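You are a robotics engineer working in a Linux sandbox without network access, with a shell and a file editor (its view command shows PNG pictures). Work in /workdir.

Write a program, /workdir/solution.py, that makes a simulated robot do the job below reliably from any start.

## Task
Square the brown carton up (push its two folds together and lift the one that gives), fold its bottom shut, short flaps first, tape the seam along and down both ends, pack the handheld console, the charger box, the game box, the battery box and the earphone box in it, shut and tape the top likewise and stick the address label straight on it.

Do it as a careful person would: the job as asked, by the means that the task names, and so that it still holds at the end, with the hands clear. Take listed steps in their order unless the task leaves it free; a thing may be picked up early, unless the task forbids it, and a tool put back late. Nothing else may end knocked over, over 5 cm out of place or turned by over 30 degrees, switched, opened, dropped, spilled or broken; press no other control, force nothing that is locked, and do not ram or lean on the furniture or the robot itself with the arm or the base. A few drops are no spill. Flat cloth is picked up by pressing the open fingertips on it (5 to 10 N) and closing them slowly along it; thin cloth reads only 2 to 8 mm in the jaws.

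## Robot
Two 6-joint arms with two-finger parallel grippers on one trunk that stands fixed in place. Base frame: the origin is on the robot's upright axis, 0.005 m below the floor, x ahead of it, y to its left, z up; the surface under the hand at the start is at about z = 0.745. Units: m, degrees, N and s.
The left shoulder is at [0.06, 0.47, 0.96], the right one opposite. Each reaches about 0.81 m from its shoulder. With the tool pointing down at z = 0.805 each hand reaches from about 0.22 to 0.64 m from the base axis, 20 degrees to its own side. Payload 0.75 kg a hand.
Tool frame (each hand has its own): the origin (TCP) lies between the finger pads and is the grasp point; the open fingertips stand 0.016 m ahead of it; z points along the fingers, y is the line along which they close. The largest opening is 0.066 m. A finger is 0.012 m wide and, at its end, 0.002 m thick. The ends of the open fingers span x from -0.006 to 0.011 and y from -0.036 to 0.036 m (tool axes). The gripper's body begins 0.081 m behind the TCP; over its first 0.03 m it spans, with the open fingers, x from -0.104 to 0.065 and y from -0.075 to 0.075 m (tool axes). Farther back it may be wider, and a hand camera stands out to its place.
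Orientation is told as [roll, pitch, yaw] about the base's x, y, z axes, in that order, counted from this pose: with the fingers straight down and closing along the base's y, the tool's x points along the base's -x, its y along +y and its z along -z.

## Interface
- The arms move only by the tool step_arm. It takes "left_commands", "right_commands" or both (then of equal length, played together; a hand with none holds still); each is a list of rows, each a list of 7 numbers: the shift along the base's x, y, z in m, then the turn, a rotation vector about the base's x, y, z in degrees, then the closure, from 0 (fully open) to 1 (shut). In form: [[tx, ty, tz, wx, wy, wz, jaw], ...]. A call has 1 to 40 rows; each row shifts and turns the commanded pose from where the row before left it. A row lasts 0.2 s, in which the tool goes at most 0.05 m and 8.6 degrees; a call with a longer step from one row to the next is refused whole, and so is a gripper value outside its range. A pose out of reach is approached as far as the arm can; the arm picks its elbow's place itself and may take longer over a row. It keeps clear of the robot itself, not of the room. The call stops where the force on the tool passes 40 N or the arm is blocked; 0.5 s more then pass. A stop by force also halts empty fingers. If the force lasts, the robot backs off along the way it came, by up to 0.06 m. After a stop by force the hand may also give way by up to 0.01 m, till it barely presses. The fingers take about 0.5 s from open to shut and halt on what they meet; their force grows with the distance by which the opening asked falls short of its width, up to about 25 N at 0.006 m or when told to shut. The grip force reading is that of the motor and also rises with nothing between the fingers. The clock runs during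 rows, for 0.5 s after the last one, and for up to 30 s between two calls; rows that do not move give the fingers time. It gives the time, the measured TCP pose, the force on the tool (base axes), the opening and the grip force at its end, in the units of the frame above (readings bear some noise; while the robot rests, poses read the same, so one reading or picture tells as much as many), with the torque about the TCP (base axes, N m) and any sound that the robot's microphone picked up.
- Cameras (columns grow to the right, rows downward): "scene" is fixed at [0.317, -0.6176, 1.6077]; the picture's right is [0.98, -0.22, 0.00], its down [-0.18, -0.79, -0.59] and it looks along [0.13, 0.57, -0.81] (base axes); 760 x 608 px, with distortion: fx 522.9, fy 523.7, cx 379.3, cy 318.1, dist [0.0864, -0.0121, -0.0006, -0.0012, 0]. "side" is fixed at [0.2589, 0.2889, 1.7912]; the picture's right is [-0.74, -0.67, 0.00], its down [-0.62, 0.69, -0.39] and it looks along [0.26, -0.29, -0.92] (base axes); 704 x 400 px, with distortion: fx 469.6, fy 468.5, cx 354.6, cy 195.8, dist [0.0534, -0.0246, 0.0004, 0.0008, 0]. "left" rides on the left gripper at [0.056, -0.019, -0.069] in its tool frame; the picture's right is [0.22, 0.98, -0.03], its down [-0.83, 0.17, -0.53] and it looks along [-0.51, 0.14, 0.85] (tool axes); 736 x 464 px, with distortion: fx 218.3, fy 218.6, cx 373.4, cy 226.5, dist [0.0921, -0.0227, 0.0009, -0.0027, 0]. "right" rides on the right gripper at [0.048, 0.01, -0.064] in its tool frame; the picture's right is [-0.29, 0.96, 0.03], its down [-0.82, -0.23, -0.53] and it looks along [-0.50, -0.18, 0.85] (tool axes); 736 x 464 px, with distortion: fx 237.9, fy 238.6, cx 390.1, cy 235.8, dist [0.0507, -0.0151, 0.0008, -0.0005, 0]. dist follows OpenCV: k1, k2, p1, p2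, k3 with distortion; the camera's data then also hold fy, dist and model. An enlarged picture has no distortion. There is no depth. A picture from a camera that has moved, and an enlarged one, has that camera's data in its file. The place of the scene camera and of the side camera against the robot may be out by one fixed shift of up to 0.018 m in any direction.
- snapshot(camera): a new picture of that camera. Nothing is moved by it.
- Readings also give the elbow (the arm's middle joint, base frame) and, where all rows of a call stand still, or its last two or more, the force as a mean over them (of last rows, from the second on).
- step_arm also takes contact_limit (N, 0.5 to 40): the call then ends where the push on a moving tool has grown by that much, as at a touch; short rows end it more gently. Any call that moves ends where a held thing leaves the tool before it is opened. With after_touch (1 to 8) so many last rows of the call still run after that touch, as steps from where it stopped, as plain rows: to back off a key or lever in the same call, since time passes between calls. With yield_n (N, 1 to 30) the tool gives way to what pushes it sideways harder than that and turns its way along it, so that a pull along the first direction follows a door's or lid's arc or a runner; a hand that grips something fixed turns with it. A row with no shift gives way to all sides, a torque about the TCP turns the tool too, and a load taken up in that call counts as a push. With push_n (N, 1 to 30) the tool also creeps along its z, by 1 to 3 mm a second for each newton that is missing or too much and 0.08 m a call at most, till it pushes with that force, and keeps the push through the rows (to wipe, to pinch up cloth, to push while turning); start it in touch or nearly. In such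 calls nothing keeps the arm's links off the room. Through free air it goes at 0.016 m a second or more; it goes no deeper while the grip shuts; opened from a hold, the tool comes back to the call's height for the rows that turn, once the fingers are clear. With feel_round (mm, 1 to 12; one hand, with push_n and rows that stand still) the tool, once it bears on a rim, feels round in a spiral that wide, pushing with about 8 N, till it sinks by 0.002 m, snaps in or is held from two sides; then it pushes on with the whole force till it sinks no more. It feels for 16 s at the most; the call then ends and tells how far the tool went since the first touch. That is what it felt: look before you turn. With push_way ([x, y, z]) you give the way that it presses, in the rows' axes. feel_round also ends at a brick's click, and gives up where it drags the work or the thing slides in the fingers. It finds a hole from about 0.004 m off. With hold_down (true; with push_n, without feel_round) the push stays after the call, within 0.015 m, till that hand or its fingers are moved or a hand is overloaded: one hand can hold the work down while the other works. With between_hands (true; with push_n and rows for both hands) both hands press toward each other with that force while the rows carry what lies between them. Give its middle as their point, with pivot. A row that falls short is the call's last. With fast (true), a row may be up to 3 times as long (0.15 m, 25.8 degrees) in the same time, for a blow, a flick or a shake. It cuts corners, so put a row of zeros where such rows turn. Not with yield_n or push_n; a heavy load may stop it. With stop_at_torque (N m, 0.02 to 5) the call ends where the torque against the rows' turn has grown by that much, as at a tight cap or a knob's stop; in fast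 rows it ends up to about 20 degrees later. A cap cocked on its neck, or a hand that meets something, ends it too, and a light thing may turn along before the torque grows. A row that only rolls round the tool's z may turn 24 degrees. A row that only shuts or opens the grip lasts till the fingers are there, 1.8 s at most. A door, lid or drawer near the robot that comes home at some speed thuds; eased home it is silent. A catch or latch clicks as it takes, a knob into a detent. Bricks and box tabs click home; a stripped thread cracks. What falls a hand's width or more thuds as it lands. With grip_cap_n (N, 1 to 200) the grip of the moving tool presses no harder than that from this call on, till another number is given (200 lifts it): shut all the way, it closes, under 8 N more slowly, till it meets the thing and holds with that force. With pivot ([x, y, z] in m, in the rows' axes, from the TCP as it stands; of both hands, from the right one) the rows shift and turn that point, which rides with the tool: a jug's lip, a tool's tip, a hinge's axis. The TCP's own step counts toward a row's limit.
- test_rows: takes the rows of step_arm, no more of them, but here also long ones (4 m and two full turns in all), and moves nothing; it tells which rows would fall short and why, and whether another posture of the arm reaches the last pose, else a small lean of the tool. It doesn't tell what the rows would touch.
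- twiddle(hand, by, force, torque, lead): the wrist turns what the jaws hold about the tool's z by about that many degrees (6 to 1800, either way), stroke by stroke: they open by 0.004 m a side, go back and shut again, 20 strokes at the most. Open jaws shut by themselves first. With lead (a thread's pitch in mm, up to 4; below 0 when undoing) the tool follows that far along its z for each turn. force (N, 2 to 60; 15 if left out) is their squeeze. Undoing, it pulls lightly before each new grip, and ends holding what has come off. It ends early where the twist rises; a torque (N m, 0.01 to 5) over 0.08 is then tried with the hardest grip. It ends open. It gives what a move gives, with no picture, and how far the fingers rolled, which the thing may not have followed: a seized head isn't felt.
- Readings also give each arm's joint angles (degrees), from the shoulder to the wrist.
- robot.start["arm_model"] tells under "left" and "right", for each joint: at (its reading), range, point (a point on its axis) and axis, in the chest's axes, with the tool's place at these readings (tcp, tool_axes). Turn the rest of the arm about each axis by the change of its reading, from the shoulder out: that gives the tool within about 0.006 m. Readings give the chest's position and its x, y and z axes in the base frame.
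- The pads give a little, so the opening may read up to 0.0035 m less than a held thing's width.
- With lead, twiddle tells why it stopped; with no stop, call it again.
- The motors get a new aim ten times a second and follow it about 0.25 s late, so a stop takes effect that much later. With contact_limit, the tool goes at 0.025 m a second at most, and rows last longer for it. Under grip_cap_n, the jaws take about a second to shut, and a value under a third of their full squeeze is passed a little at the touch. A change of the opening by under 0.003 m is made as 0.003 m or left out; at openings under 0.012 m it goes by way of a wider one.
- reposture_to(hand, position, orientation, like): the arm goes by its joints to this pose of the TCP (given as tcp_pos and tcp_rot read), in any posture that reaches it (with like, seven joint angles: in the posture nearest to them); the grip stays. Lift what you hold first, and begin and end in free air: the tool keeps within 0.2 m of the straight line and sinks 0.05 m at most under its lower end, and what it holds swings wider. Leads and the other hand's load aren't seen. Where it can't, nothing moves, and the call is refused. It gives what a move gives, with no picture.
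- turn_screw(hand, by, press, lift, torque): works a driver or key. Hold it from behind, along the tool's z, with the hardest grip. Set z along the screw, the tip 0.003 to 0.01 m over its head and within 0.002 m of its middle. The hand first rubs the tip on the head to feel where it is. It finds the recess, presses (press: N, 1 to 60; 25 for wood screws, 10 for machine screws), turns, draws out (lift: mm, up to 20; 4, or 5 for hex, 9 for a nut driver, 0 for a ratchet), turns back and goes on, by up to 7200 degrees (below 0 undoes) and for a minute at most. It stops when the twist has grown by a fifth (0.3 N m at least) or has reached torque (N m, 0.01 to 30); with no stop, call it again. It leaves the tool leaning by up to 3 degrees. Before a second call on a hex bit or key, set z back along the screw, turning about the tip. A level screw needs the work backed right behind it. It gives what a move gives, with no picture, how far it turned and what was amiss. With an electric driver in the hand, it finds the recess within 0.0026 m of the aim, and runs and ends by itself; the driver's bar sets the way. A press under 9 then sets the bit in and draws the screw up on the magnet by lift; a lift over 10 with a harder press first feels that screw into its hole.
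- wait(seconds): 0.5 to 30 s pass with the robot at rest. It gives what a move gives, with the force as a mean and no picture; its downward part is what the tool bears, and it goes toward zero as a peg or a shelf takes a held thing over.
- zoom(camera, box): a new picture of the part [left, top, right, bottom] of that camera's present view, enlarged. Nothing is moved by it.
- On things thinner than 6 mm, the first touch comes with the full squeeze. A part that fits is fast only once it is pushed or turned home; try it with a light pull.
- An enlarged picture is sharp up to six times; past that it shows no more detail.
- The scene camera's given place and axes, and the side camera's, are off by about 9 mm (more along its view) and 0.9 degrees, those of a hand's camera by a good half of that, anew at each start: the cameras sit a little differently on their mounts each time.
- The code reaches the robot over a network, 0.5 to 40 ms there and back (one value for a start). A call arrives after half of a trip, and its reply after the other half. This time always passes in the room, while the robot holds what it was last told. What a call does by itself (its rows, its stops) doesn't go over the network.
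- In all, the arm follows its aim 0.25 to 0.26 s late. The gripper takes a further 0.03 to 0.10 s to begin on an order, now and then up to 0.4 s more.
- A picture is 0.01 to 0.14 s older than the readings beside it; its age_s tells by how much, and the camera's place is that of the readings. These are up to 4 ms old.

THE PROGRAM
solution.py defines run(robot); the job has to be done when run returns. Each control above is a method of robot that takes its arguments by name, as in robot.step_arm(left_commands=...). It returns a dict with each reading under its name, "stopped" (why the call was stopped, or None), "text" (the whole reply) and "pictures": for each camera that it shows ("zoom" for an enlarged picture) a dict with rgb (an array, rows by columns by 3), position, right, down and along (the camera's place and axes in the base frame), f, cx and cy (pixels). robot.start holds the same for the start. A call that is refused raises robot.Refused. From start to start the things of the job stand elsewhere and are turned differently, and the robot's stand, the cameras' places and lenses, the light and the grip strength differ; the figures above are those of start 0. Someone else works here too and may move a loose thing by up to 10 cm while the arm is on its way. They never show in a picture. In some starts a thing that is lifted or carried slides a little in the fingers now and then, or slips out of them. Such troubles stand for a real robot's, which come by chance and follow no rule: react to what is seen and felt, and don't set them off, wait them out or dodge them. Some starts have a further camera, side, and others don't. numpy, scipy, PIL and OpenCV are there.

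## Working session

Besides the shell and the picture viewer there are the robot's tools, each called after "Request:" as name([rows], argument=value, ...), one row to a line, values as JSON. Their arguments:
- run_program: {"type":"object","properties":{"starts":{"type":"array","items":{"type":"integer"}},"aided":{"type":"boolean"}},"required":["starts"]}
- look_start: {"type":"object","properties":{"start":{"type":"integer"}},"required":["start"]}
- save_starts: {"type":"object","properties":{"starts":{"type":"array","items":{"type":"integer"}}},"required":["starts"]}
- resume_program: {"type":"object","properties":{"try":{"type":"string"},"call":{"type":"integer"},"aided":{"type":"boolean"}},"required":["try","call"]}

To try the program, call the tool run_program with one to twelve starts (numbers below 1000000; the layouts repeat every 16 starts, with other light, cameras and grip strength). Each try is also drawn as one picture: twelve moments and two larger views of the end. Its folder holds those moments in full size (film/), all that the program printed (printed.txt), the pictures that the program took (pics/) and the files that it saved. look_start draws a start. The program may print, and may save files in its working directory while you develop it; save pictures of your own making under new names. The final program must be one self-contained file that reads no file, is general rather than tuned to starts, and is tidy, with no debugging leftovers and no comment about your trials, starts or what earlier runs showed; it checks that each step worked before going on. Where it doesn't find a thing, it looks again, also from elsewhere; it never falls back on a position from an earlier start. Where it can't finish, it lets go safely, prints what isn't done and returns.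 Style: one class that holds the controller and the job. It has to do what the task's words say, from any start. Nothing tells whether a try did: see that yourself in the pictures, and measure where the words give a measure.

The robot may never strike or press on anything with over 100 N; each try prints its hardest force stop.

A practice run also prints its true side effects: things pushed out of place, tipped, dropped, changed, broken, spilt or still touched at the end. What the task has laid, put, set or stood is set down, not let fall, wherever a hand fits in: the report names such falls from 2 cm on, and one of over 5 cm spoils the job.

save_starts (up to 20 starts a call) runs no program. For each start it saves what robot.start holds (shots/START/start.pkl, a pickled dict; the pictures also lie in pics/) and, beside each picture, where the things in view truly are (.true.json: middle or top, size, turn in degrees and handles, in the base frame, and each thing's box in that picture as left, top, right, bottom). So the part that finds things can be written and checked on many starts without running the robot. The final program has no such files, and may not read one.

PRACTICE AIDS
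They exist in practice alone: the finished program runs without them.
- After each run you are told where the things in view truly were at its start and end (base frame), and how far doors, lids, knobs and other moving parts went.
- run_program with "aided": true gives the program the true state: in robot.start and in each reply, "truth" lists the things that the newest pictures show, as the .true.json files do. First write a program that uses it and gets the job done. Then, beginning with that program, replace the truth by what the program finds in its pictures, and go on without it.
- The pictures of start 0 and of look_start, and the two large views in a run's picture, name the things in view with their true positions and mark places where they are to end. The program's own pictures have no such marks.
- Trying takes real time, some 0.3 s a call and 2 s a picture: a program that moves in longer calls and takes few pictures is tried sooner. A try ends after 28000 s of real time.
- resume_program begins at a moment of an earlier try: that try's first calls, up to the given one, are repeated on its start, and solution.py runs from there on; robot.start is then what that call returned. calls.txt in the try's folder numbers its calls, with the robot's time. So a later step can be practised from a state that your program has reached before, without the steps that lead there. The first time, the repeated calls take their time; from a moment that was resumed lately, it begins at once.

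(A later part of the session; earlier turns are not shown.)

```bash
cd /workdir && cat src/d_job.py | sed -n 1,330p
```

```text
    # ------------------------------------------------------------------ squaring up

    def achieve(self, step, see, done, failure, tries=4):
        """Repeats a step till it is seen to have worked."""
        while not done():
            if not tries:
                raise RuntimeError(failure)
            tries -= 1
            try:
                step()
            except RuntimeError as mishap:
                failure = str(mishap)
                self.withdraw()
            see()

    def pressing(self, hand, place, force=0, toward=0):
        """The aim of nearly shut fingertips on a level surface; they lean out as far as the reach needs, and toward an obstacle."""
        reach = (place - SHOULDER[hand]) * [1, 1, 0] + toward
        return Aim(place, facing(unit(reach), np.interp(np.linalg.norm(reach), (0.47, 0.68, 0.74), (0, 38, 52))), 0.75, -force * Z)

    def on_table(self, spot, height=0.0):
        """The place above a spot, with the level directions along its heading and to the left of that."""
        return np.array([spot[0], spot[1], self.table + height]), *level(spot[2])

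    def roomiest(self):
        """The spot for the flat carton that leaves the fingers room beside the boards and the tape roll, and the right shoulder strength to lift."""
        def room(spot):
            middle, u, away = self.on_table(spot)
            fingers = np.array([middle + along * u + aside * away for along in (-0.125, 0.273) for aside in (-0.038, 0, 0.038)])
            card = outline(np.r_[(middle + 0.075 * u)[:2], spot[2]], (0.375, 0.25), 9)
            gaps = [outside(board, BOARD, points).min() + spare for board in self.boards for points, spare in ((fingers, 0), (card, 0.012))]
            arm = forward("right", inverse("right", middle + 0.26 * u, facing(-u, -8)))
            strain = (own_weight(arm) + jacobian(arm)[:, :3] @ (29 * u))[1]
            return min(0.024, np.linalg.norm(fingers - roll, axis=1).min() - 0.068, (15 - strain) / 100, 0.59 - np.linalg.norm(fingers[4] - SHOULDER["right"]), *gaps)

        middle, a, b = self.on_table(self.gun)
        roll, best = middle + ROLL @ np.array([a, b, Z]), np.array([0.46, 0.11, -90])
        spots = best + np.mgrid[-0.08:0.03:0.02, -0.05:0.05:0.004, -20:21:4].reshape(3, -1).T
        merits = [room(spot) - np.sum(((spot - best) * [0.8, 0.8, 0.002]) ** 2) for spot in (self.sleeve[:3], *spots)]
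        return self.sleeve[:3] if merits[0] > max(merits) - 0.005 else spots[np.argmax(merits[1:])]

    def make_room(self):
        """Slides the flat carton to where the fingers can get down beside both folds."""
        def pressing(spot, height, force):
            middle, u, _ = self.on_table(spot, height)
            return self.pressing("left", middle - 0.05 * u, force), self.pressing("right", middle + 0.2 * u, force)

        for _ in range(3):
            start, end = self.sleeve[:3], self.roomiest()
            if np.abs((end - start) * [1, 1, 0.002]).max() < 0.005:
                return
            self.fly(*pressing(start, 0.04, 0))
            self.together([pressing(start, 0.01, 0), *[pressing(spot, 0.01, 5) for spot in np.linspace(start, end, 4)],
                           pressing(end, 0.01, 0), pressing(end, 0.05, 0)], speed=0.05, spin=15)
            self.sleeve[:3] = end
            self.see_sleeve()

    def open_sleeve(self):
        """Pushes the two folds together and lifts the right one, which gives."""
        def beside(apart, height, force=0, lift=0.0):
            middle, u, _ = self.on_table(self.sleeve, height)
            return (Aim(middle - (0.117 + apart) * u + lift / 10 * Z, facing(u, 12), 0, force * u - min(force, 10) * Z),
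                    Aim(middle + (0.267 + apart) * u + (lift + 0.001) * Z, facing(-u, -8), 0, -force * u - min(force, 3) * Z))

        self.make_room()
        self.fly(*beside(0.006, 0.08))
        self.fly(*beside(0.006, 0.02), speed=0.1)
        self.together([beside(0.006, 0.001), [Aim(push=-5 * Z)] * 2], speed=0.03)
        heights = [self.pose(hand).place[2] - 0.001 for hand in HANDS]
        if max(heights) > min(self.table + 0.005, min(heights) + 0.0035):
            raise RuntimeError("the fingers are not down beside the folds")
        self.table = np.mean(heights)
        self.together([beside(0, 0.001, 2), beside(0, 0.001, 22)], speed=0.03)
        self.together([beside(0, 0.001, force, lift) for force, lift in ((25, 0.006), (28, 0.012), (29, 0.017), (20, 0.019))], speed=0.015)
        self.together([self.at_folds(self.sleeve, *stage) for stage in ((10, 17), (14, 15), (20, 13))], speed=0.04, spin=15)
        if np.linalg.norm(self.pose("left").place - self.pose("right").place) < 0.36:
            raise RuntimeError("a fold has slipped from the fingers")
        self.raise_sleeve()

    def at_folds(self, spot, angle, force=0, apart=0.0):
        """The aims of the hands at the lower left and the upper right fold of the opened carton."""
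        middle, u, _ = self.on_table(spot)
        foot = middle - (0.117 + apart) * u + max(0.003, angle / 10000) * Z
        top = middle + (0.117 + apart) * u + 0.15 * lean(u, Z, angle) - 0.006 * Z
        way = unit(top - foot)
        return Aim(foot, facing(u, max(12, angle - 48)), 0, force * way), Aim(top, facing(-u, np.interp(angle, (30, 80), (-8, 10))), 0, -force * way)

    def raise_sleeve(self):
        """Raises the walls between both hands and slides the carton, first sideways and then ahead, to where both reach it best."""
        start, rest = self.sleeve[:3], max(self.sleeve[3], 30)
        end = np.array([0.465, np.clip(start[1] - 0.03, 0.04, 0.08), -90])
        self.together([self.at_folds(start + np.clip(2 * share - X, 0, 1) * (end - start), max(angle, rest), force)
                       for angle, force, share in ((30, 10, 0), (40, 8, 0.25), (55, 7, 0.6), (70, 6, 0.9), (82, 5, 1))], speed=0.04, spin=15)
        self.call("wait", seconds=3)
        self.together([self.at_folds(end, max(angle, rest), force) for angle, force in ((65, 2), (50, 1), (36, 0))], speed=0.05)
        self.move(self.shifted("left", 0.1 * Z + 0.02 * Y), self.shifted("right", 0.06 * Z - 0.03 * Y))
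        self.sleeve = np.r_[end, rest]

    def centre_sleeve(self):
        """Sees that the opened carton lies clear of the robot's bench and within both hands' reach."""
        def slide():
            self.fly(*[[aim._replace(place=aim.place + 0.08 * Z), aim] for aim in self.at_folds(self.sleeve, self.sleeve[3], 0, 0.012)], speed=0.12)
            self.raise_sleeve()

        def there():
            return np.all(np.abs(self.sleeve[:3] - (0.478, 0.06, -90)) < (0.026, 0.05, 7))

        self.achieve(slide, self.see_sleeve, there, "the carton does not slide into place")

    def square_sleeve(self):
        """Holds the lowest flap down and bends the walls past square, so that they spring back to square."""
        self.centre_sleeve()
        middle, u, away = self.on_table(self.sleeve)
        flap, holding = middle - 0.113 * away + 0.03 * u, facing(away, 49)

        def at_wall(angle, off=0.0):
            return Aim(middle + (0.116 + off) * u + 0.15 * lean(u, Z, angle) - np.interp(angle, (32, 44), (0.009, 0.018)) * lean(u, Z, max(angle, 90)),
                       facing(-u, np.interp(angle, (55, 125), (8, 45))), 0)

        angle = self.sleeve[3]
        self.fly([Aim(flap - 0.05 * away + 0.14 * Z, holding), Aim(flap - 0.012 * away + 0.03 * Z)], at_wall(angle + 8, 0.035))
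        self.move([Aim(flap + 0.016 * Z), Aim(flap + 0.01 * Z, push=-13 * Z)], at_wall(angle, 0.012), speed=0.05)
        self.move(right=[at_wall(a) for a in np.linspace(angle, 139, 14)], speed=0.08)
        self.call("wait", seconds=5)
        self.move(right=[at_wall(a) for a in np.linspace(130, 70, 7)])
        self.move([Aim(flap + 0.02 * Z, push=0), Aim(flap + 0.08 * Z - 0.025 * away), Aim(flap + 0.17 * Z - 0.07 * away)], self.shifted("right", 0.05 * u + 0.05 * Z))
        self.sleeve[3] = 88

    def stand_up(self):
        """Takes the lying carton by its upper near flap and stands it on its far end."""
        middle, u, away = self.on_table(self.sleeve)
        edge = middle + (self.rim - DEEP / 2) * away
        flap, axes = middle + SHORT * lean(u, Z, self.sleeve[3]) + 0.002 * Z - 0.1 * away - 0.015 * u, tool(lean(away, u, 32), Z)

        def carried(angle, lift):
            end, _, across = self.on_table(ABREAST)
            share = angle / 90
            turned = turn((share * (ABREAST[2] - self.sleeve[2]) + 10 * np.sin(np.pi * share)) * Z) @ turn(-1.02 * angle * u)
            return Aim(edge + share * (end - (SHORT / 2 + 0.009) * across - edge) + lift * Z + turned @ (flap - edge), turned @ axes)

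        self.fly([Aim(flap - 0.06 * away + 0.07 * Z, axes, 0.2), Aim(flap - 0.046 * away)])
        self.move(Aim(flap), speed=0.07)
        self.clasp("left", "the flap", 0.004, 0.003)
        self.move([carried(*stage) for stage in ((15, 0), (40, 0), (65, 0.01), (90, 0.03))])
        self.move(carried(90, 0.003), speed=0.05)
        self.release("left")
        self.move(self.shifted("left", 0.05 * Z - 0.04 * u, 0.2))

    # ------------------------------------------------------------------ flaps

    def fold_short_flaps(self):
        """Folds both short flaps at once, then bends them far in so that they stay down."""
        if self.rim == LOW:
            self.bring_to(ABREAST, 2.2)
        middle, e, _ = self.on_table(self.carton, self.rim - 0.002)

        def spread(angle):
            inward = level(self.carton[2] + np.interp(angle, (8, 25), (self.carton[3], 0)))[0]
            return [Aim(middle - side * LONG / 2 * e + 0.058 * lean(Z, side * inward, angle) - 0.005 * lean(side * inward, -Z, angle),
                        facing(side * inward, np.interp(angle, (15, 50), (86, 60))), 0) for side in (1, -1)]

        def pointed(angle, radius=0.055):
            tilt = np.interp(angle, (90, 150), (25, 12))
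            return [Aim(middle - LONG / 2 * way + radius * lean(Z, way, angle) - 0.002 * lean(way, -Z, angle) + 0.02 * np.cross(Z, e),
                        turn(15 * e) @ tool(lean(-Z, way, tilt), -e), 1) for way in (e, -e)]

        self.fly(*[[aim._replace(place=aim.place + 0.05 * Z), aim] for aim in spread(-30)])
        self.together([spread(angle) for angle in range(-15, 40, 10)], speed=0.025)
        self.together([spread(angle) for angle in (*range(45, 100, 10), 95, 95, 70, 45, 20)], speed=0.06)
        self.fly(*pointed(0, 0.085))
        self.together([pointed(angle) for angle in range(20, 151, 10)], speed=0.06)
        self.call("wait", seconds=8)
        self.together([pointed(angle) for angle in range(135, 0, -20)])
        self.carton[3:6] = 0, 84, 84

    def clamp(self, spot, height, apart=0.0, force=0):
        """The aims of the shut hands against the carton's end walls; they lean clear of upright short flaps, and the right one rolls back as far as its reach needs."""
        middle, e, _ = self.on_table(spot, height)

        def against(way, tilt, roll):
            return Aim(middle - (LONG / 2 + 0.004 + apart) * way, turn(roll * e) @ tool(lean(-Z, way, tilt), -e), 1, force * way)

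        rolls = np.arange(12, 61, 4)
        bends = [inverse("right", *against(-e, 44, roll)[:2])[2] for roll in rolls]
        return against(e, 24 if self.carton[4] > 45 else 44, -10), against(-e, 44, np.interp(58, bends, rolls))

    def slide_to(self, spot):
        """Slides and turns the carton between both hands."""
        start, height = self.carton[:3], min(self.rim - 0.023, 0.135)
        self.fly(*map(list, zip(self.clamp(start, height + 0.13, 0.025), self.clamp(start, height, 0.018))))
        self.together([self.clamp(start, height), *[self.clamp(at, height, 0, 10) for at in np.linspace(start, spot, 8)],
                       self.clamp(spot, height), self.clamp(spot, height, 0.02)], speed=0.06, spin=25)
        self.carton[:3] = spot
        self.fly(*self.clamp(spot, height + 0.13, 0.025))

    def bring_to(self, spot, slack=1.0):
        def there():
            return np.all(np.abs(self.carton[:3] - spot) / slack < (0.011, 0.011, 3.5))

        self.achieve(partial(self.slide_to, spot), self.see_carton, there, "the carton does not slide into place")

    def aslant(self):
        """The spot for taping: clear of the gun's board and of the robot's bench, and so near that the right shoulder can lift the gun at both ends."""
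        for y in np.arange(0.414, 0.5, 0.003):
            reach = np.array([np.sqrt(max(0.3 ** 2, 0.535 ** 2 - y ** 2)), y])
            spot = np.r_[SHOULDER["right"][:2] + reach, heading(reach) - 90]
            if outside(self.boards[0], BOARD, outline(spot, (LONG, SHORT))).min() > 0.02:
                break
        return spot

    def fold_long_flaps(self):
        """Folds both long flaps at once and holds them down till their creases have set.

        A short flap that an item has kept from setting would jam them. Then the left one goes first, while the right hand pins that flap."""
        self.bring_to(self.aslant(), 1.4)
        middle, e, across = self.on_table(self.carton, self.rim + 0.002)

        def spread(angle, off=0.0):
            return [Aim(middle + along * e - (SHORT / 2 + off) * way + FLAP * lean(Z, way, angle) - 0.022 * lean(Z, way, max(angle, 17 - tilt) + 13),
                        facing(way, tilt), 0) for way, along, tilt in ((-across, -0.062, 58), (across, -0.015, 27))]

        first = max(min(self.carton[6:]), -65) - 5
        left, right = ([aim._replace(place=aim.place + 0.035 * Z), aim] for aim in spread(first, 0.02))
        strokes = [spread(angle) for angle in np.linspace(first, 90, 16)] + [[Aim(push=-10 * Z)] * 2]
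        self.top_folds += self.rim == LOW
        if self.top_folds > (min(self.carton[4:6]) > 78):
            pin = middle - (-1) ** (np.argmin(self.carton[4:6]) + self.top_folds // 3) * 0.096 * e - 0.035 * across
            above = Aim(pin + 0.11 * Z, facing(e, 0), 1, 0)
            self.fly(left, [above, Aim(pin + 0.03 * Z)])
            self.move(right=[Aim(pin), Aim(push=-20 * Z)], speed=0.05)
            self.move([aim for aim, _ in strokes], speed=0.06)
            self.fly(right=[above, *right])
            self.move(right=[aim for _, aim in strokes], speed=0.06)
        else:
            self.fly(left, right)
            self.together(strokes, speed=0.06)
        self.call("wait", seconds=8)
        self.together([[Aim(push=0)] * 2] + [spread(angle) for angle in (70, 45, 20)])
        self.carton[4:] = 87, 87, 48, 48

    # ------------------------------------------------------------------ tape

    def at_gun(self, tilt, height=0.0, back=0.0, jaw=None, leaning=0):
        """The aim at which the right hand, tilted toward the roller, has the handle of the lying gun; it may lean away from the label feeder."""
        middle, a, b = self.on_table(self.gun, 0.037 + height)
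        axes = turn(-leaning * a) @ tool(lean(-Z, a, tilt), -b)
        return Aim(middle + GRIP @ np.array([a, b, Z]) - leaning / 4000 * b - back * lean(-Z, a, tilt), axes, jaw)

    def take_gun(self, tilt):
        self.fly(right=[self.at_gun(tilt, 0.1, 0.07, 0.45, 9), self.at_gun(tilt, 0.02, 0.07, 0.45, 9)])
        self.see_gun(glance=True)
        self.fly(right=self.at_gun(tilt, 0, 0.07, 0.45, 9), speed=0.1)
        self.move(right=[self.at_gun(tilt, 0, 0, 0.45, 9), self.at_gun(tilt, 0, 0, 0.58, 8), self.at_gun(tilt)], speed=0.06, spin=12)
        self.clasp("right", "the tape gun", 0.0217, 0.003)
        hand, (middle, a, b) = self.pose("right"), self.on_table(self.gun, 0.037)
        self.held = (middle - hand.place) @ hand.axes, hand.axes.T @ np.column_stack([a, b, Z])
        self.load["right"] = GUN_WEIGHT / 2

    def shift_gun(self, spot):
        self.take_gun(5)
        self.move(right=self.at_gun(5, 0.008))
        self.gun[:3] = spot
        self.move(right=self.at_gun(5, 0.008), speed=0.04, spin=12)
        self.leave_gun(5)

    def bring_gun_to(self, spot):
        """Sees that the gun lies at a spot, or a little ahead of it."""
        def there():
            return np.all(np.abs(self.gun[:3] - spot - (0.012, 0, -3)) < (0.021, 0.02, 8))

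        self.see_gun()
        self.achieve(partial(self.shift_gun, spot), self.see_gun, there, "the tape gun is out of place")

    def see_gun_in_hand(self):
        hand = self.pose("right")
        place, axes = hand.place + hand.axes @ self.held[0], hand.axes @ self.held[1]
        self.fly(self.vantage("left", np.array([0.4, 0.1, 1.08]), place))
        found, score = fit(self.look(place, 0.18, HANDS), partial(loose_shape, gun_body(), place, axes), np.zeros(6), (0.025, 0.003, 0.012, 2, 20, 2))
        if score < 0.15:
            raise RuntimeError("the tape gun has slipped")
        self.held = (place + axes @ found[:3] - hand.place) @ hand.axes, self.held[1] @ turn(found[3:])

    def rolling(self, along, height, tilt, push=0 * Z):
        """The aim that sets the gun's roller so far along the seam and above the rim, with its handle tilted toward the near end."""
        middle, e, across = self.on_table(self.carton, self.rim + height)
        gun = np.column_stack([lean(-Z, e, tilt), lean(e, Z, tilt), -across])
        axes = gun @ self.held[1].T
        roller = middle + along * e
        place = roller - gun @ ROLLER - axes @ self.held[0]
        torque = (np.cross(roller - place, push) + np.cross(roller + gun @ (0.7 * ROLL - ROLLER) - place, GUN_WEIGHT * Z)) @ across
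        lever = torque / max(18, self.now["right_finger_force"])  # a long one pries the fingers apart, so the hand has to turn farther
        return Aim(place, turn(np.interp(abs(lever), (0.0167, 0.054), (0, 12)) * np.sign(lever) * across) @ axes, 1, push)

    def upending(self, share, lift=0.0):
        """The aim that tips the gun up about its roller, at its place on the board: a weak grip cannot hold it level."""
        middle, a, b = self.on_table(self.gun, 0.037 + lift)
        lying, toe = np.column_stack([a, b, Z]), ROLLER + [0.008, -0.008, -0.029]
        gun = turn(-share ** 2 * (20 + self.gun[2]) * Z) @ turn(45 * share * b) @ turn(55 * share ** 2 * a) @ lying
        axes = gun @ self.held[1].T
        return Aim(middle + (lying - gun) @ toe - axes @ self.held[0], axes, 1, 0)

    def tape(self):
        """Fetches the gun from where the hand clears the robot's bench, tapes the seam and lays the gun back."""
        tilt, home = 28 if self.rim == TALL else 35, self.gun_home
        self.bring_to(self.aslant())
        self.bring_gun_to(np.r_[home[:2] + max(0, 0.435 - home[0]) * level(home[2])[0][:2], min(home[2], 3)])
        self.take_gun(tilt)
        self.move(right=[self.upending(share) for share in np.linspace(0.2, 1, 5)], spin=25)
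        self.load["right"] = GUN_WEIGHT
        try:
            self.move(right=self.upending(1, 0.1))
            self.fly(right=self.rolling(0.15, 0.03, -12))
            self.see_gun_in_hand()
            self.roll_tape()
        finally:
            if self.width("right") > 0.015:
                self.return_gun(tilt)

    def return_gun(self, tilt):
        hand, (middle, e, across) = self.pose("right"), self.on_table(self.carton)
        along = (hand.place + hand.axes @ (self.held[0] + self.held[1] @ ROLLER) - middle) @ e
        clear = self.rolling(along, 0.05, np.interp(along, (-0.15, 0.15), (20, -10)))
        for nearer in (0, 0.04, 0.08):
            with suppress(RuntimeError):
                self.move(right=clear._replace(place=clear.place - nearer * across))
                break
        self.fly(self.shifted("left", 0.07 * Z + 0.03 * Y))
        self.fly(right=[self.rolling(0.15, 0.06, -10), self.upending(1, 0.1), self.upending(1, 0.02)])
        self.load["right"] = GUN_WEIGHT / 2
```

```bash
cd /workdir && cat src/d_job.py | sed -n 330,611p
```

```text
        self.load["right"] = GUN_WEIGHT / 2
        self.move(right=[self.upending(share, 0.004) for share in np.linspace(1, 0, 6)], speed=0.06, spin=25)
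        self.leave_gun(tilt)

    def roll_tape(self):
        """Rolls tape up the far end, along the seam and down the near end, while the left hand holds the flaps shut."""
        middle, e, across = self.on_table(self.carton, self.rim + 0.006)
        astride, aside = middle - 0.05 * e, middle - 0.045 * e + 0.057 * across
        self.fly(Aim(astride + 0.08 * Z, facing(e, 35), 0), self.rolling(0.14, -0.01, -45))
        self.move([Aim(astride + 0.02 * Z), Aim(astride, push=-14 * Z)], speed=0.06)
        pace = dict(speed=0.04, spin=20)
        self.move([Aim(), Aim(push=6 * e - 14 * Z)], [self.rolling(0.127, -0.016, -58), self.rolling(0.125, -0.016, -58, -7 * e)], **pace)
        self.move(right=self.rolling(0.125, -0.05, -58, -7 * e), **pace)
        self.move(right=[self.rolling(0.125, -0.05, -45, -6 * e), self.rolling(0.125, 0.004, -45, -6 * e)], **pace)
        self.move(Aim(push=-14 * Z), [self.rolling(0.128, 0.006, -40), self.rolling(0.125, 0.028, -20), self.rolling(0.092, 0.026, 8)], **pace)
        self.move(right=[self.rolling(0.092, 0.016, 10), self.rolling(0.092, 0.016, 10, -8 * Z)], **pace)
        self.move(right=self.rolling(0.112, 0.016, 10, -7 * Z), **pace)
        self.move(right=[self.rolling(0.114, 0.026, 10), self.rolling(0.092, 0.026, 10), self.rolling(0.092, 0.016, 10, -8 * Z)], **pace)
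        self.move(right=self.rolling(0.05, 0.016, 10, -8 * Z), **pace)
        self.move(Aim(astride + 0.03 * Z, push=0), speed=0.05)
        self.fly(Aim(aside + 0.03 * Z, facing(lean(across, -e, 25), -35), 0.4))
        self.move([Aim(aside + 0.003 * Z), Aim(aside, push=-15 * Z)], speed=0.05)
        self.move(right=[self.rolling(-0.06, 0.016, 15, -8 * Z), self.rolling(-0.095, 0.016, 22, -8 * Z)], **pace)
        self.move(right=[self.rolling(-0.12, 0.016, 28, -7 * Z), self.rolling(-0.134, 0.006, 42), self.rolling(-0.135, -0.022, 54)], **pace)
        self.move(Aim(push=-7 * e - 16 * Z), self.rolling(-0.125, -0.024, 56, 7 * e), **pace)
        self.move(right=self.rolling(-0.125, -0.004, 56, 7 * e), **pace)
        self.move(right=[self.rolling(-0.135, -0.004, 54), self.rolling(-0.135, -0.018, 56), self.rolling(-0.125, -0.02, 58, 7 * e)], **pace)
        self.move(right=self.rolling(-0.125, -0.05, 58, 7 * e), **pace)
        self.move(right=[self.rolling(-0.125, -0.052, 45, 6 * e), self.rolling(-0.127, -0.052, 33, 4 * e)], **pace)
        self.move(Aim(push=-14 * Z), self.rolling(-0.15, -0.05, 33), **pace)
        self.carton[4:] = 90

    def leave_gun(self, tilt):
        self.load["right"] = 0
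        self.move(right=self.upending(0), speed=0.03)
        self.grip("right", 0.58)
        self.move(right=[self.at_gun(tilt, 0, 0, 0.5, 9), self.at_gun(tilt, 0, 0.07, 0.5, 9), self.at_gun(tilt, 0.1, 0.07, 0.5, 9)], spin=15)

    # ------------------------------------------------------------------ packing

    def lay_down(self):
        """Lifts the carton between both hands, at its centre of gravity, and rolls it onto its far wall."""
        def rolled(spot, roll, height, apart=0.0, force=0):
            middle, e, _ = self.on_table(spot, height)
            return [Aim(middle - (LONG / 2 + 0.003 + apart) * way, turn(roll * e) @ tool(lean(-Z, way, 56), -e), 1, force * way) for way in (e, -e)]

        self.bring_to(ABREAST)
        start, end = self.carton[:3] - 0.004 * X, ABREAST + 0.03 * X
        self.fly(*map(list, zip(rolled(start, 25, 0.22, 0.04), rolled(start, 66, 0.135, 0.025), rolled(start, 66, 0.113, 0.02))))
        self.together([rolled(start, 66, 0.113), rolled(start, 66, 0.113, 0, 20), rolled(start, 66, 0.13, 0, 20)], speed=0.05)
        self.together([rolled(end, roll, 0.15, 0, 20) for roll in range(51, -25, -15)], spin=25)
        self.together([rolled(end, -24, 0.081, 0, 20), rolled(end, -24, 0.081), rolled(end, -24, 0.081, 0.012), rolled(end, -20, 0.11, 0.025)], speed=0.05)
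        self.fly(*rolled(end, -10, 0.21, 0.04))
        self.sleeve = np.r_[end + 0.012 * X, 90]

    def splay_long_flaps(self):
        """Bends the long flaps far out, to make room for the hand."""
        def pulling(angle, radius=0.058):
            middle, e, across = self.on_table(self.carton, self.rim + 0.002)
            return [Aim(middle + 0.006 * e + SHORT / 2 * way + radius * lean(Z, way, angle), tool(lean(-Z, side * e, 33) + out * across, across), 1)
                    for way, side, out in ((across, 1, 0.32), (-across, -1, 0.1))]

        self.bring_to(ABREAST, 1.4)
        self.fly(*pulling(-12, 0.11))
        self.together([pulling(angle) for angle in np.linspace(-22, 112, 11)], speed=0.08)
        self.call("wait", seconds=8)
        self.together([pulling(angle) for angle in (100, 70, 40)] + [pulling(20, 0.12)])
        self.carton[6:] = -65

    def grasp_height(self, name):
        """How far above an item's foot the fingertips take it."""
        return max(0.006, size_of(name, self.items[name])[2] - 0.016)

    def gap_to_others(self, name, points):
        return min((outside(item, size_of(other, item), points).min() for other, item in self.items.items() if other != name), default=1)

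    def gap_to_wall(self, points):
        foot, _, beyond = self.on_table(self.wall)
        return np.min((foot - points) @ beyond)

    def room_for(self, place, axes):
        """By how much the left hand at a pose keeps off its joints' ends, the wall, the open carton and, above all, the bench."""
        hull = place + HULL @ axes.T
        joints = min(leeway(inverse("left", place + lift * Z, axes)) for lift in (0, 0.07))
        bench = (hull[:, None, ::2] - BENCH).max(2).min()
        return min((joints - 4) / 500, bench, 20 * bench, self.gap_to_wall(hull) - 0.015, outside(self.carton, (0.25, 0.32), hull).min())

    def grasp_of(self, name, spot):
        """The roomiest upright grasp of an item at a spot: how much room it leaves, and the tool's axes."""
        middle, size = self.on_table(spot, 0.012)[0], size_of(name, self.items[name])
        grasps = []
        for quarter in range(0, 4, 1 if size[0] == size[1] else 2):
            a, b = level(spot[2] + 90 * quarter)
            fingers = [middle + i * 0.012 * a + j * 0.045 * b for i in (-1, 1) for j in (-1, 1)]
            grasps.append((min(self.room_for(middle, tool(-Z, b)), self.gap_to_others(name, fingers) + 0.01) + a[0] / 1000, tool(-Z, b)))
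        return max(grasps, key=lambda grasp: grasp[0])

    def handy_spot(self, name):
        """The nearest spot at which an item can be grasped, and whether other items are in its way there. One that leans has to go downhill."""
        item = self.items[name]
        if np.abs(item[5:7]).max() > 15:
            return item[:3] + 0.05 * level(item[2] + heading(item[5:7]) - 90)[0], False
        if self.grasp_of(name, item)[0] > 0:
            return item[:3], False
        blocked = []
        for far in np.arange(0.02, 0.25, 0.02):
            if blocked and far > np.linalg.norm(blocked[0] - item[:3]) + 0.03:
                break
            for spot in item[:3] + far * level(np.arange(0, 360, 20))[0]:
                if self.grasp_of(name, spot)[0] > 0.012:
                    if all(self.gap_to_others(name, outline(at, size_of(name, item))) > 0 for at in np.linspace(spot, item[:3], 8, endpoint=False)):
                        return spot, False
                    blocked.append(spot)
        return (blocked + [item[:3]])[0], True

    def drag(self, name, spot):
        """Slides an item to a spot, and farther each time, with fingertips that lean no more than the room needs.

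        They press on it behind its middle, lest it tip; every other time they go down behind it, if there is room."""
        item, size, count = self.items[name], size_of(name, self.items[name]), self.dragged.count(name)
        way = level(heading(spot - item[:3]))[0]
        track = np.linspace(self.on_table(item, item[4])[0], self.on_table(spot, min(item[4], 0.01))[0] + 0.015 * min(count, 4) * way, 5) + size[2] * Z
        strokes = [(track - min(size[1:]) / 3 * way + 0.002 * Z, 8)]
        if count % 2:
            strokes.insert(0, (track - (np.ptp(outline(item, size) @ way[:2]) / 2 + 0.015) * way - 0.011 * Z, 0))
        leanings = [far * level(yaw)[0] for far in (0, 0.2, 0.4, 0.6) for yaw in (0, 45, -45, 90, -90)]
        aims = max(([self.pressing("left", at, force, toward) for at in places] for places, force in strokes for toward in leanings),
                   key=lambda aims: min(0.01, *[self.room_for(aim.place + 0.0015 * aim.push, aim.axes) for aim in aims[::4]]))
        first, last = (aim._replace(push=0) for aim in aims[::4])
        self.dragged.append(name)
        self.fly(first._replace(place=first.place + 0.06 * Z))
        self.move([first, *aims, last, Aim(last.place + 0.05 * Z)], speed=0.05)

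    def pick(self, name):
        """Takes an item up in the left hand."""
        def over(height, jaw=0.0):
            item = self.items[name]
            return Aim(self.on_table(item, item[4] + self.grasp_height(name) + height)[0], turn((item[2] - first) * Z) @ axes, jaw)

        first, axes = self.items[name][2], self.grasp_of(name, self.items[name])[1]
        high = over(0.14).place
        self.fly([Aim(high + 0.04 * unit(SHOULDER["left"] + 0.3 * X - high), axes, 0), over(0.065)])
        self.see_closely(name)
        self.fly(over(0.035), speed=0.08)
        self.move(over(0), speed=0.04)
        if self.pose("left").place[2] > over(0.005).place[2]:
            raise RuntimeError(f"the fingers are not down beside the {name}")
        self.clasp("left", f"the {name}", size_of(name, self.items[name])[1], 0.007, 14)
        self.move(over(0.065, 1), speed=0.08)

    def stow(self, name):
        """Sets the held item down in its berth. The hand leans to clear the short flap in an end berth, and as far as its reach needs."""
        along, aside, tilt = ITEMS[name][2]
        middle, e, across = self.on_table(self.carton, self.grasp_height(name))
        berth = np.r_[(middle + along * e + aside * across)[:2], self.carton[2] + 90]
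        base = outline(berth, size_of(name, self.items[name]) - 0.02)
        floor = 0.004 + max((size_of(other, item)[2] for other, item in self.packed.items() if outside(item, size_of(other, item), base).min() < 0), default=0)

        def over(along, height, tilt, share=1.0):
            place, axes = middle + along * e + (share * aside + overhang) * across + height * Z, tool(lean(-Z, e, tilt), -e)
            reach = place - HAND * axes[:, 2] - SHOULDER["left"]
            return Aim(place, turn(np.degrees(max(0, np.linalg.norm(reach) - 0.585) / HAND) * np.cross(unit(reach), Z)) @ axes)

        beside, overhang = middle - 0.25 * e + 0.21 * Z, 0
        swing = heading(beside - SHOULDER["left"]) - self.goal["left"][0]
        self.fly([Aim(beside, turn(swing * Z) @ self.pose("left").axes), over(-0.03, 0.21, 15, 0)])
        overhang = self.see_overhang(name)
        way_in = [over(-0.03, 0.21, 15, 0), over(-0.01, 0.15, 0, 0.3), over(0.95 * along, 0.105, tilt, 0.6), over(along, floor + 0.04, tilt)]
        self.move(way_in[1:], speed=0.08)
        self.move(over(along, floor + abs(tilt) / 1600, tilt), speed=0.04)
        self.items[name][[0, 1, 2, 4, 5, 6]] = *berth, floor + 0.002, 0, 0
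        self.release("left")
        self.move(way_in[::-1])

    def pack_next(self):
        """Packs the next item if it can be grasped, or slides it to where it can.

        One that lies on another goes first. If the next is hemmed in, an end berth is filled while the hand has room to lean."""
        self.bring_to(ABREAST, 2.2)
        spots, due = {name: self.handy_spot(name) for name in self.items}, next(iter(self.items))
        name = min(spots, key=lambda name: (self.items[name][4] < 0.015, spots[name][1], name != due, not ITEMS[name][2][2]))
        if np.any(spots[name][0] != self.items[name][:3]):
            self.drag(name, spots[name][0])
        else:
            self.pick(name)
            self.stow(name)

    # ------------------------------------------------------------------ label

    def at_label(self, spot, height, pitch, back=0.0, jaw=None):
        """The aim at which the right hand, from the right, pinches the near corner of a label that lies level at a spot."""
        middle, a, b = self.on_table(spot, height)
        return Aim(middle - 0.049 * a - 0.023 * b - back * lean(b, -Z, 10), tool(lean(lean(b, a, -16), -Z, pitch), Z), jaw)

    def label_spot(self):
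        return self.carton[:3] - 0.029 * level(self.carton[2])[1]

    def fetch_label(self):
        """Peels the label off its feeder and holds it over its place."""
        self.see_label()
        pitch = np.interp(self.label[0], (0.28, 0.37), (44, 30))
        self.fly(right=[self.at_label(self.label, height, pitch, 0.04, 0) for height in (0.18, 0.12)])
        self.see_label(glance=True)
        self.fly(right=[self.at_label(self.label, height, pitch, 0.04, 0.65) for height in (0.12, 0.083)], speed=0.1)
        self.move(right=self.at_label(self.label, 0.083, pitch), speed=0.04)
        self.grip("right", 1)
        self.move(right=self.at_label(self.label, 0.14, pitch), speed=0.025)
        self.move(right=self.at_label(self.label, 0.26, 30))
        self.fly(right=[self.at_label((0.5, -0.28, -10), 0.26, 25), *[self.at_label(self.label_spot(), height, 6) for height in (0.24, 0.18)]], speed=0.12)

    def see_label_at(self, height, droop):
        """How far (x, y, heading) from its place the label is, which hangs or lies at about that height; None if it is not there."""
        spot = self.label_spot()
        at = self.on_table(spot, height)[0]
        for views, _ in self.looks(at, 0.12, {"left": at + [-0.05, 0.19, 0.17]}):
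            found, score = fit(views, label_shape, [*spot, at[2], droop, 0], (0.032, 0.032, 24, 0.006, droop, droop / 2))
            if score > 0.3:
                return found[:3] - spot
        return None

    def stick_label(self):
        """Lays the label along the seam, holds it with the left hand while the right lets go, and presses it down all over."""
        def see():
            self.label_miss = self.see_label_at(0.18, 22)

        self.bring_to((0.445, 0.01, -67))
        self.achieve(self.fetch_label, see, lambda: self.label_miss is not None, "the label does not come off its feeder")
        swing = np.array([0, 0.002, 2.7])  # as the drooping label flattens out
        spot, (middle, e, _) = self.label_spot() - self.label_miss - swing, self.on_table(self.label_spot(), self.rim + 0.005)
        self.fly(Aim(middle + 0.04 * e + 0.11 * Z, facing(e, 30), 0.3), self.at_label(spot, 0.17, 6))
        self.move(right=self.at_label(spot, 0.12, 6), speed=0.03)
        self.move([Aim(middle + 0.04 * e), Aim(push=-6 * Z)], speed=0.05)
        self.grip("right", 0.85)
        self.move(right=self.at_label(spot, 0.122, 6, 0.04), speed=0.02)
        self.fly(right=[self.at_label(spot, 0.14, 20, 0.06), self.at_label(spot + [0, -0.15, 0], 0.22, 45, 0.06)])
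        for jaw, first in ((0.2, 0.048), (0.7, -0.048)):
            for along in np.linspace(first, -first, 7):
                self.move([self.shifted("left", 0.012 * Z), Aim(middle + along * e + 0.012 * Z, jaw=jaw), Aim(middle + along * e), Aim(push=-8 * Z)], speed=0.06)
        self.move(self.shifted("left", 0.06 * Z))
        self.see_carton()
        miss = self.see_label_at(self.rim + 0.003, 0)
        if miss is None or abs(miss[2]) > 6:
            raise RuntimeError("the label does not lie straight on the carton")

    # ------------------------------------------------------------------ the whole job

    def steps(self):
        """The names of the job's steps, each with what does it."""
        def until(*arguments):
            return partial(self.achieve, *arguments)

        def shutting(end):
            yield f"fold the {end}'s short flaps", until(self.fold_short_flaps, see_short, lambda: all(np.sort(self.carton[4:6]) > (60, 78)), "a short flap stays up")
            yield f"turn the {end}'s seam toward the gun", lambda: self.bring_to(self.aslant())
            yield f"fold the {end}'s long flaps", until(self.fold_long_flaps, see_long, lambda: min(self.carton[6:]) > 25, "a long flap stays up")
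            yield f"tape the {end}", until(self.tape, self.see_tape, lambda: self.taped[self.rim], "the tape has gaps", 5)

        see_short, see_long = partial(self.see_carton, short=range(0, 90, 20)), partial(self.see_carton, long=range(-60, 60, 22))
        yield "survey the room", self.survey
        yield "find the things", self.find_things
        yield "open the carton", until(self.open_sleeve, self.see_sleeve, lambda: self.sleeve[3] > 20, "the carton stays flat")
        yield "square it up", until(self.square_sleeve, self.see_sleeve, lambda: self.sleeve[3] > 78, "the walls spring back")
        yield "stand it up", until(self.stand_up, self.see_rest, lambda: self.upright, "the carton does not stand")
        yield from shutting("bottom")
        yield "turn it over", until(lambda: self.lay_down() if self.upright else self.stand_up(), self.see_rest, lambda: self.upright and self.rim == LOW, "the carton does not turn", 6)
        yield "spread the top flaps", until(self.splay_long_flaps, see_long, lambda: max(self.carton[6:]) < -45, "a long flap stays up")
        yield "find the items", self.see_items
        yield "pack them", until(self.pack_next, self.see_packing, lambda: len(self.packed) == len(ITEMS), "an item does not go in", 18)
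        yield from shutting("top")
        yield "stick the label on", self.stick_label
        yield "put the gun back", lambda: self.bring_gun_to(self.gun_home)

    def run(self):
        names, steps = zip(*self.steps())
        for done, step in enumerate(steps):
            try:
                step()
            except (RuntimeError, self.robot.Refused) as failure:
                print(f"Stopped because {failure}. Not done: {', '.join(names[done:])}.")
                self.withdraw()
                return
        print("The carton is packed, taped and labelled.")
```

```bash
cd /workdir && cat dev/harness.py
```

```text
# ======================= development harness (not part of the final program)
import sys, pickle, time, builtins, traceback, os
np.set_printoptions(precision=3, suppress=True, linewidth=220)
_LOG = open('log.txt', 'w')
def print(*a, **k): builtins.print(*a, **k, file=_LOG, flush=True)
def r(v, k=1, n=0): return np.round(np.asarray(v, float) * k, n).astype(int if n == 0 else float).tolist()
SHORTN = lambda n: n[13:].replace(' bottom flap', 'B').replace(' top flap', 'T').replace(' wall', 'W')

class Dev(Job):
    verbose = False
    def __init__(s, robot, resume=None):
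        if resume:
            s.dragged = []; s.top_folds = 0; s.__dict__.update(pickle.load(open('/workdir/runs/%s.pkl' % resume, 'rb'))); s.robot = robot; s.now = robot.start; s.T = {}; s.__dict__.setdefault('gun_home', s.gun[:3].copy()); s.items, s.packed = ({n: (v if len(v) == 8 else np.r_[v[:5], 0, 0, np.r_[v, 0][5]]) for n, v in d.items()} for d in (s.items, s.packed))
        else:
            s.n = 0; s.T = {}; s.ever = {}; s.stage = 'start'; s.nl = 0; s.note(robot.start); Job.__init__(s, robot)
    def save(s, tag):
        pickle.dump({k: v for k, v in s.__dict__.items() if k not in ('robot', 'now', 'verbose', 'chunk', 'deep')}, open(tag + '.pkl', 'wb'))
        print('== %s call %d t %.0f cpu %.0f' % (tag, s.n, s.now['time'], time.process_time()))
    def note(s, reply):
        for t in reply.get('truth') or []: s.T[t['name']] = s.ever[t['name']] = t
    def call(s, control, **kw):
        if control in ('step_arm',): s.T = {}
        k = len(s.sounds); reply = Job.call(s, control, **kw); s.n += 1; s.note(reply)
        extra = [l for l in reply['text'].split('\n') if not l.startswith(('time', 'left_', 'right_', 'chest', 'left joints', 'right joints', 'stops so', 'heard'))]
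        if extra and control in ('step_arm', 'wait') and not DRY: reply.get('stopped') or print('  !!', s.n, extra)
        if set(s.sounds[k:]) - {'rip', 'snap'}: print('  heard', s.n, s.sounds[k:])
        if s.verbose and control == 'step_arm': s.show([h for h in HANDS if h + '_commands' in kw])
        return reply
    chunk = 0; deep = False
    def play(s, paths, *a, **k):
        if not s.chunk or DRY: return Job.play(s, paths, *a, **k)
        for i in range(0, max(map(len, paths.values())), s.chunk):
            Job.play(s, {h: p[i:i + s.chunk] or p[-1:] for h, p in paths.items()}, *a, **k)
    def show(s, hands=HANDS):
        o = []
        for h in hands:
            a, g = s.pose(h), forward(h, s.goal[h])
            o += [h[0], r(a.place, 1e3), 'err', r(a.place - g.place, 1e3), 'F', r(s.force(h)), 'w%.1f/%d' % (1e3 * s.width(h), s.now[h + '_finger_force']), 'q3', r(s.goal[h][2])]
            if s.deep and h == 'right':
                c = s.command[h]; o += ['\n      q', r(s.joints(h)), 'cmd-q', r(inverse(h, c[0] + TIP * c[1][:, 2], c[1]) + s.offset[h] - s.joints(h), 1, 1), 'tau', r(jacobian(a) @ np.r_[s.now[h + '_wrist_force'], s.now[h + '_moment']], -1, 1), 'own', r(own_weight(a)[1:5], -1, 1)]
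        print('  ', s.n, *o, s.state())
    def state(s):
        o = ' '.join(sorted('%s=%d' % (SHORTN(n), t['now']) for n, t in s.T.items() if 'now' in t and abs(t['now']) > .9))
        c = s.T.get('brown carton')
        return o + (' C%s %d/%d' % (r(c['centre'], 1e3), c['yaw'], c['tilt']) if c else '')
    def adjust(s, shots):
        c = Job.adjust(s, shots); print('adjust', *c.values())
        pickle.dump([(c, dict(p, rgb=cv2.imencode('.png', p['rgb'])[1]), g) for c, p, g in shots], open('shots.pkl', 'wb')); return c
    def look(s, at, half, *a, **k):
        if DRY: return []
        s.looking = True; views = Job.look(s, at, half, *a, **k); s.looking = False; s.keep(views, at=at, half=half); return views
    looking = False
    def eye_view(s, hand):
        if DRY: return s.view(*s.first['scene'])
        v = Job.eye_view(s, hand)
        if not s.looking: s.keep([v])
        return v
    def keep(s, views, **k):
        s.nl += 1
        if DRY: return
        state = {n: getattr(s, n) for n in ('table', 'sleeve', 'carton', 'rim', 'gun', 'held', 'label', 'subject') if hasattr(s, n)}
        pickle.dump(dict(k, views=[tuple(v._replace(rgb=cv2.imencode('.png', v.rgb)[1])) for v in views], truth=dict(s.T), ever=dict(s.ever), q={h: s.joints(h) for h in HANDS},
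                         width={h: s.width(h) for h in HANDS}, stage=s.stage, state=state), open('look_%03d_%s.pkl' % (s.nl, s.stage), 'wb'))
    def peek(s, at=None, half=.2, cameras=('scene',)):
        for c in cameras: s.shoot(c, *(() if c in HANDS else (s.on_table(s.carton, s.rim)[0] if at is None else at, half)))
    # ---- truth
    def true_sleeve(s):
        c = s.T.get('brown carton'); w = [180 - t['now'] if 'back' in n else t['now'] for n, t in s.T.items() if n.endswith(' wall')]
        if not w: return None
        if c: return np.array([*c['centre'][:2], c['yaw'], w[0]])
        for n, k in (('left', -.11), ('right', .11), ('back', 0)):
            t = s.T.get('brown carton %s wall' % n)
            if t:
                yaw = wrap(heading(t['axis']), 180) - 90; u = level(yaw)[0]
                return np.array([*(t['centre'] - u * (k + (.15 if n == 'back' else .075) * np.cos(np.radians(w[0]))))[:2], yaw, w[0]])
    def true_carton(s):
        part = 'bottom' if s.rim > .14 else 'top'; F = {n: s.T.get('brown carton %s %s flap' % (n, part)) for n in ('left', 'right', 'back', 'front')}
        out = s.carton.copy(); g = s.on_table(out)[0]; ys = {0: [], 90: []}; cs = []
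        for n, t in F.items():
            if t: k = 90 * (n in ('left', 'right')); ys[k].append(out[2] + wrap(heading(t['axis']) - k - out[2], 180))
        if not (ys[0] or ys[90]): return None
        out[2] = np.mean(ys[0] or ys[90]); out[3] = np.mean(ys[90] or ys[0]) - out[2]; e, l = level(out[2])[0], level(out[2] + out[3])[1]
        for n, t in F.items():
            if t:
                short = n in ('left', 'right'); w = e if short else l; sg = np.sign((t['pivot'] - g) @ w)
                cs.append(t['pivot'] - sg * w * (LONG if short else SHORT) / 2); out[(4 + (sg > 0)) if short else (6 + (sg < 0))] = t['now']
        out[:2] = np.mean(cs, 0)[:2]; return out

_fit = fit; SCORES = []
def fit(views, shape, guess, spread):
    if DRY: return np.array(guess, float), 1
    o = _fit(views, shape, guess, spread); SCORES.append(round(float(o[1]), 2)); return o
_tc = tape_contrast; CONTRAST = []
def tape_contrast(*a):
    CONTRAST.append(_tc(*a)); return CONTRAST[-1]
def scores():
    o = SCORES[:]; SCORES.clear(); return o

class Aided(Dev):
    """truth is used for the log only (and for dry runs)"""
    def survey(s):
        if not DRY: Job.survey(s)
    def spot(s, n, dy=0):
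        t = s.T.get(n) or DRY and s.ever.get(n); return np.array([*t['centre'][:2], t['yaw'] + dy, t['centre'][2]]) if t else None
    def tell(s, what, got, true, k):
        print('  %s %s' % (what, r(got, k)), '' if true is None else 'err %s' % r(got - true, k), scores(), '#%d' % s.nl)
    def find(s, what, *a, **k):
        s.subject = what; return Job.find(s, what, *a, **k)
    def find_things(s):
        if DRY:
            s.label = s.spot('address label', 90); a, b = level(s.label[2]); s.gun = s.label + np.r_[.059 * a + .118 * b, 0]
            if s.true_sleeve() is not None: s.sleeve = s.true_sleeve()
        Job.find_things(s)
        if DRY: s.wall = np.array([.6, .64 + .006 * s.label[2], s.label[2], 0]); s.boards = [s.label + np.r_[.065 * a + .058 * b, 0] - [0, 0, 90, 0]] + [s.spot(n) for n in s.ever if n == 'black job board']
        t = s.ever.get('address label'); print('  wall', r(s.wall, K4), 'boards', r(s.boards, K4), 'table', r(s.table, 1e3, 1), t and r(t['centre'][2] - .083, 1e3, 1))
    def roomiest(s):
        o = Job.roomiest(s); print('  room', r(o, K4[:3])); return o
    def withdraw(s):
        print('  MISHAP', s.n, sys.exc_info()[1]); s.show(); s.peek(at=(s.pose('left').place + s.pose('right').place) / 2, half=.3, cameras=s.fixed); Job.withdraw(s)
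    def see_label_at(s, *a):
        s.subject = 'hanging'; o = Job.see_label_at(s, *a); t = s.spot('address label', 90)
        print('  hanging', None if o is None else r(o, K4[:3], 1), None if t is None else r(t[:3] - s.label_spot(), K4[:3]), scores(), '#%d' % s.nl); return o
    def clasp(s, hand, what, width, *a):
        if DRY: s.expect = width
        Job.clasp(s, hand, what, width, *a); print('  clasp', what, r([width, s.width(hand)], 1e3, 1))
    def release(s, hand):
        Job.release(s, hand); s.expect = 0
    def see_rest(s):
        if DRY:
            next(s.looks(s.on_table(ABREAST, .09)[0], .2, BOTH_EYES)); s.upright = not s.upright; s.rim = LOW if s.taped[TALL] else TALL; s.carton = np.r_[ABREAST, np.zeros(5)]; return
        s.subject = 'rest'; Job.see_rest(s); s.tell(*(('stands', s.carton, s.true_carton(), K8) if s.upright else ('lies', s.sleeve, s.true_sleeve(), K8[:4])))
    def see_tape(s):
        CONTRAST.clear(); Job.see_tape(s); print('  tape', s.taped[s.rim], *[''.join('%x' % min(15, int(c * 10)) if c == c else '.' for c in cs) for cs in CONTRAST], '#%d' % s.nl)
        if DRY: s.taped[s.rim] = True
    def together(s, pairs, **k):
        if s.stage == 'short2' and getattr(s, 'limit', None) and len(pairs) in (14, 7):
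            h, i = s.limit; i = i if len(pairs) == 14 else 2
            pairs = [[pairs[(min if len(pairs) == 14 else max)(n, i) if m == h else n][m] for m in (0, 1)] for n in range(len(pairs))]
        Job.together(s, pairs, **k)
    def see_overhang(s, name):
        s.subject = 'inhand'; o = Job.see_overhang(s, name); print('  overhang', name, scores(), r(o, 1e3, 1)); return o
    def stow(s, name):
        Job.stow(s, name)
        if DRY: s.packed[name] = s.items[name]
    def see_packing(s):
        old = dict(s.packed)
        if DRY: s.keepitems, s.items = s.items, {}
        Job.see_packing(s); m, e, l = s.on_table(s.carton)
        print('  inside', *['%s%s/%d' % (n[:3], r(np.array([e, l, Z]) @ (s.ever[n]['centre'] - m), 1e3), s.ever[n]['tilt']) for n in s.packed if n not in old and n in s.ever])
    def see_sleeve(s, *a, **k):
        Job.see_sleeve(s, *a, **k); s.tell('sleeve t%.1f' % (1e3 * s.table), s.sleeve, s.true_sleeve(), K8[:4])
    def see_carton(s, *a, **k):
        Job.see_carton(s, *a, **k); s.tell('carton', s.carton, None if DRY else s.true_carton(), K8)
    def see_gun(s, *a, **k):
        Job.see_gun(s, *a, **k); s.tell('gun', s.gun, s.spot('red tape gun'), K4)
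    def see_label(s, *a, **k):
        Job.see_label(s, *a, **k); s.tell('label', s.label, s.spot('address label', 90), K4)
    def item_error(s, n, it):
        t = s.spot(n); return None if t is None else r([*(it[:2] - t[:2]), wrap(it[2] - t[2], 90 if 'ear' in n else 180), s.table + it[4] + size_of(n, it)[2] / 2 - t[3]], K4)
    def see_items(s, *a):
        s.subject = 'items'
        if DRY:
            old = s.__dict__.get('keepitems', {}); T = lambda n, t: np.array([*t['centre'][:2], t['yaw'], t['size'][0] / ITEMS[n][0][0], .008, 0, 0, 0])
            for t in SWEEPS[0]: s.fly(s.vantage('left', np.array([.2 + .3 * t[0], .21 + .5 * t[1], 1.13]), np.r_[t, .76]))
            s.items = {n: old.get(n, T(n, s.ever[n])) for n in ITEMS if n not in s.packed}; return
        Job.see_items(s, *a); print('  items', *['%s%s%s' % (n[:3], '*' * int(it[7]) + ('~%d,%d' % tuple(it[5:7]) if it[5] else ''), s.item_error(n, it)) for n, it in s.items.items()], scores(), '#%d' % s.nl)
    def fit_item(s, views, name, spot, spread, *a):
        o = Job.fit_item(s, views, name, spot, spread, *a)
        if spread[2] < 30: print('  item', name, r(o[0], [1e3, 1e3, 1, 100, 1e3, 1, 1, 1]), s.item_error(name, o[0]), scores())
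        return o
    def drag(s, name, spot):
        print('  drag', name, s.items[name][:3], spot); Job.drag(s, name, spot); s.items[name][:3] = spot
    def true_held(s):
        g = s.T.get('red tape gun')
        if not g or DRY: return None
        p, R = s.pose('right')[:2]; G = (g['centre'] - p) @ R; H = (g['handles'][0] - p) @ R; A = s.held[1]
        return G, Rotation.align_vectors([H - G], [A @ [-.094, -.0172, 0]])[0].as_matrix() @ A
    def see_gun_in_hand(s):
        s.subject = 'held'; old = s.held; Job.see_gun_in_hand(s); D = lambda t, u: t and (r((t[0] - u[0]) @ u[1], 1e3), r(turn_of(t[1] @ u[1].T) @ u[1], 1, 1))
        print('  held', D(s.held, old), 'true-seen', D(s.true_held(), s.held), scores())
    def state(s):
        o = Dev.state(s)
        if 'label' in s.stage: t = s.T.get('address label'); return t and '%s %s %s %s' % (t['centre'], t['yaw'], t['tilt'], t['foot_top_z'])
        if s.load['right'] > 3 and s.true_held():
            G, A = s.true_held(); p, R = s.pose('right')[:2]; c = s.true_carton(); m, e, l = s.on_table(s.carton if c is None else c, s.rim)
            o = 'roller %s slip %s box %s' % (r(np.array([e, l, Z]) @ (p + R @ (G + A @ ROLLER) - m), 1e3), r(turn_of(A @ s.held[1].T) @ s.held[1]), None if c is None else r(c * [1e3, 1e3, 1, 1, 1, 1, 1, 1]))
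        return o

def drive(s, stages, first=None, last=None, verbose=()):
    names = [n for n, _ in stages]
    try:
        for n, f in stages[names.index(first) if first else 0: names.index(last) + 1 if last else None]:
            s.stage = n; s.verbose = n in verbose and not DRY; s.save(n); f()
        s.save('end')
    except Exception: print('\n'.join(l[:200] for l in traceback.format_exc().split('\n')[3:] if l[:3] != '   ')); s.show()

def chain(s):
    return list(zip('survey table open square stand short1 slide1 long1 tape1 flip splay items pack short2 slide3 long2 tape2 label tidy'.split(), [f for _, f in s.steps()]))
K4 = np.array([1e3, 1e3, 1, 1e3]); K8 = np.array([1e3, 1e3, 1, 1, 1, 1, 1, 1])
DRY = bool(os.environ.get('DRY')); QUICK = False
```

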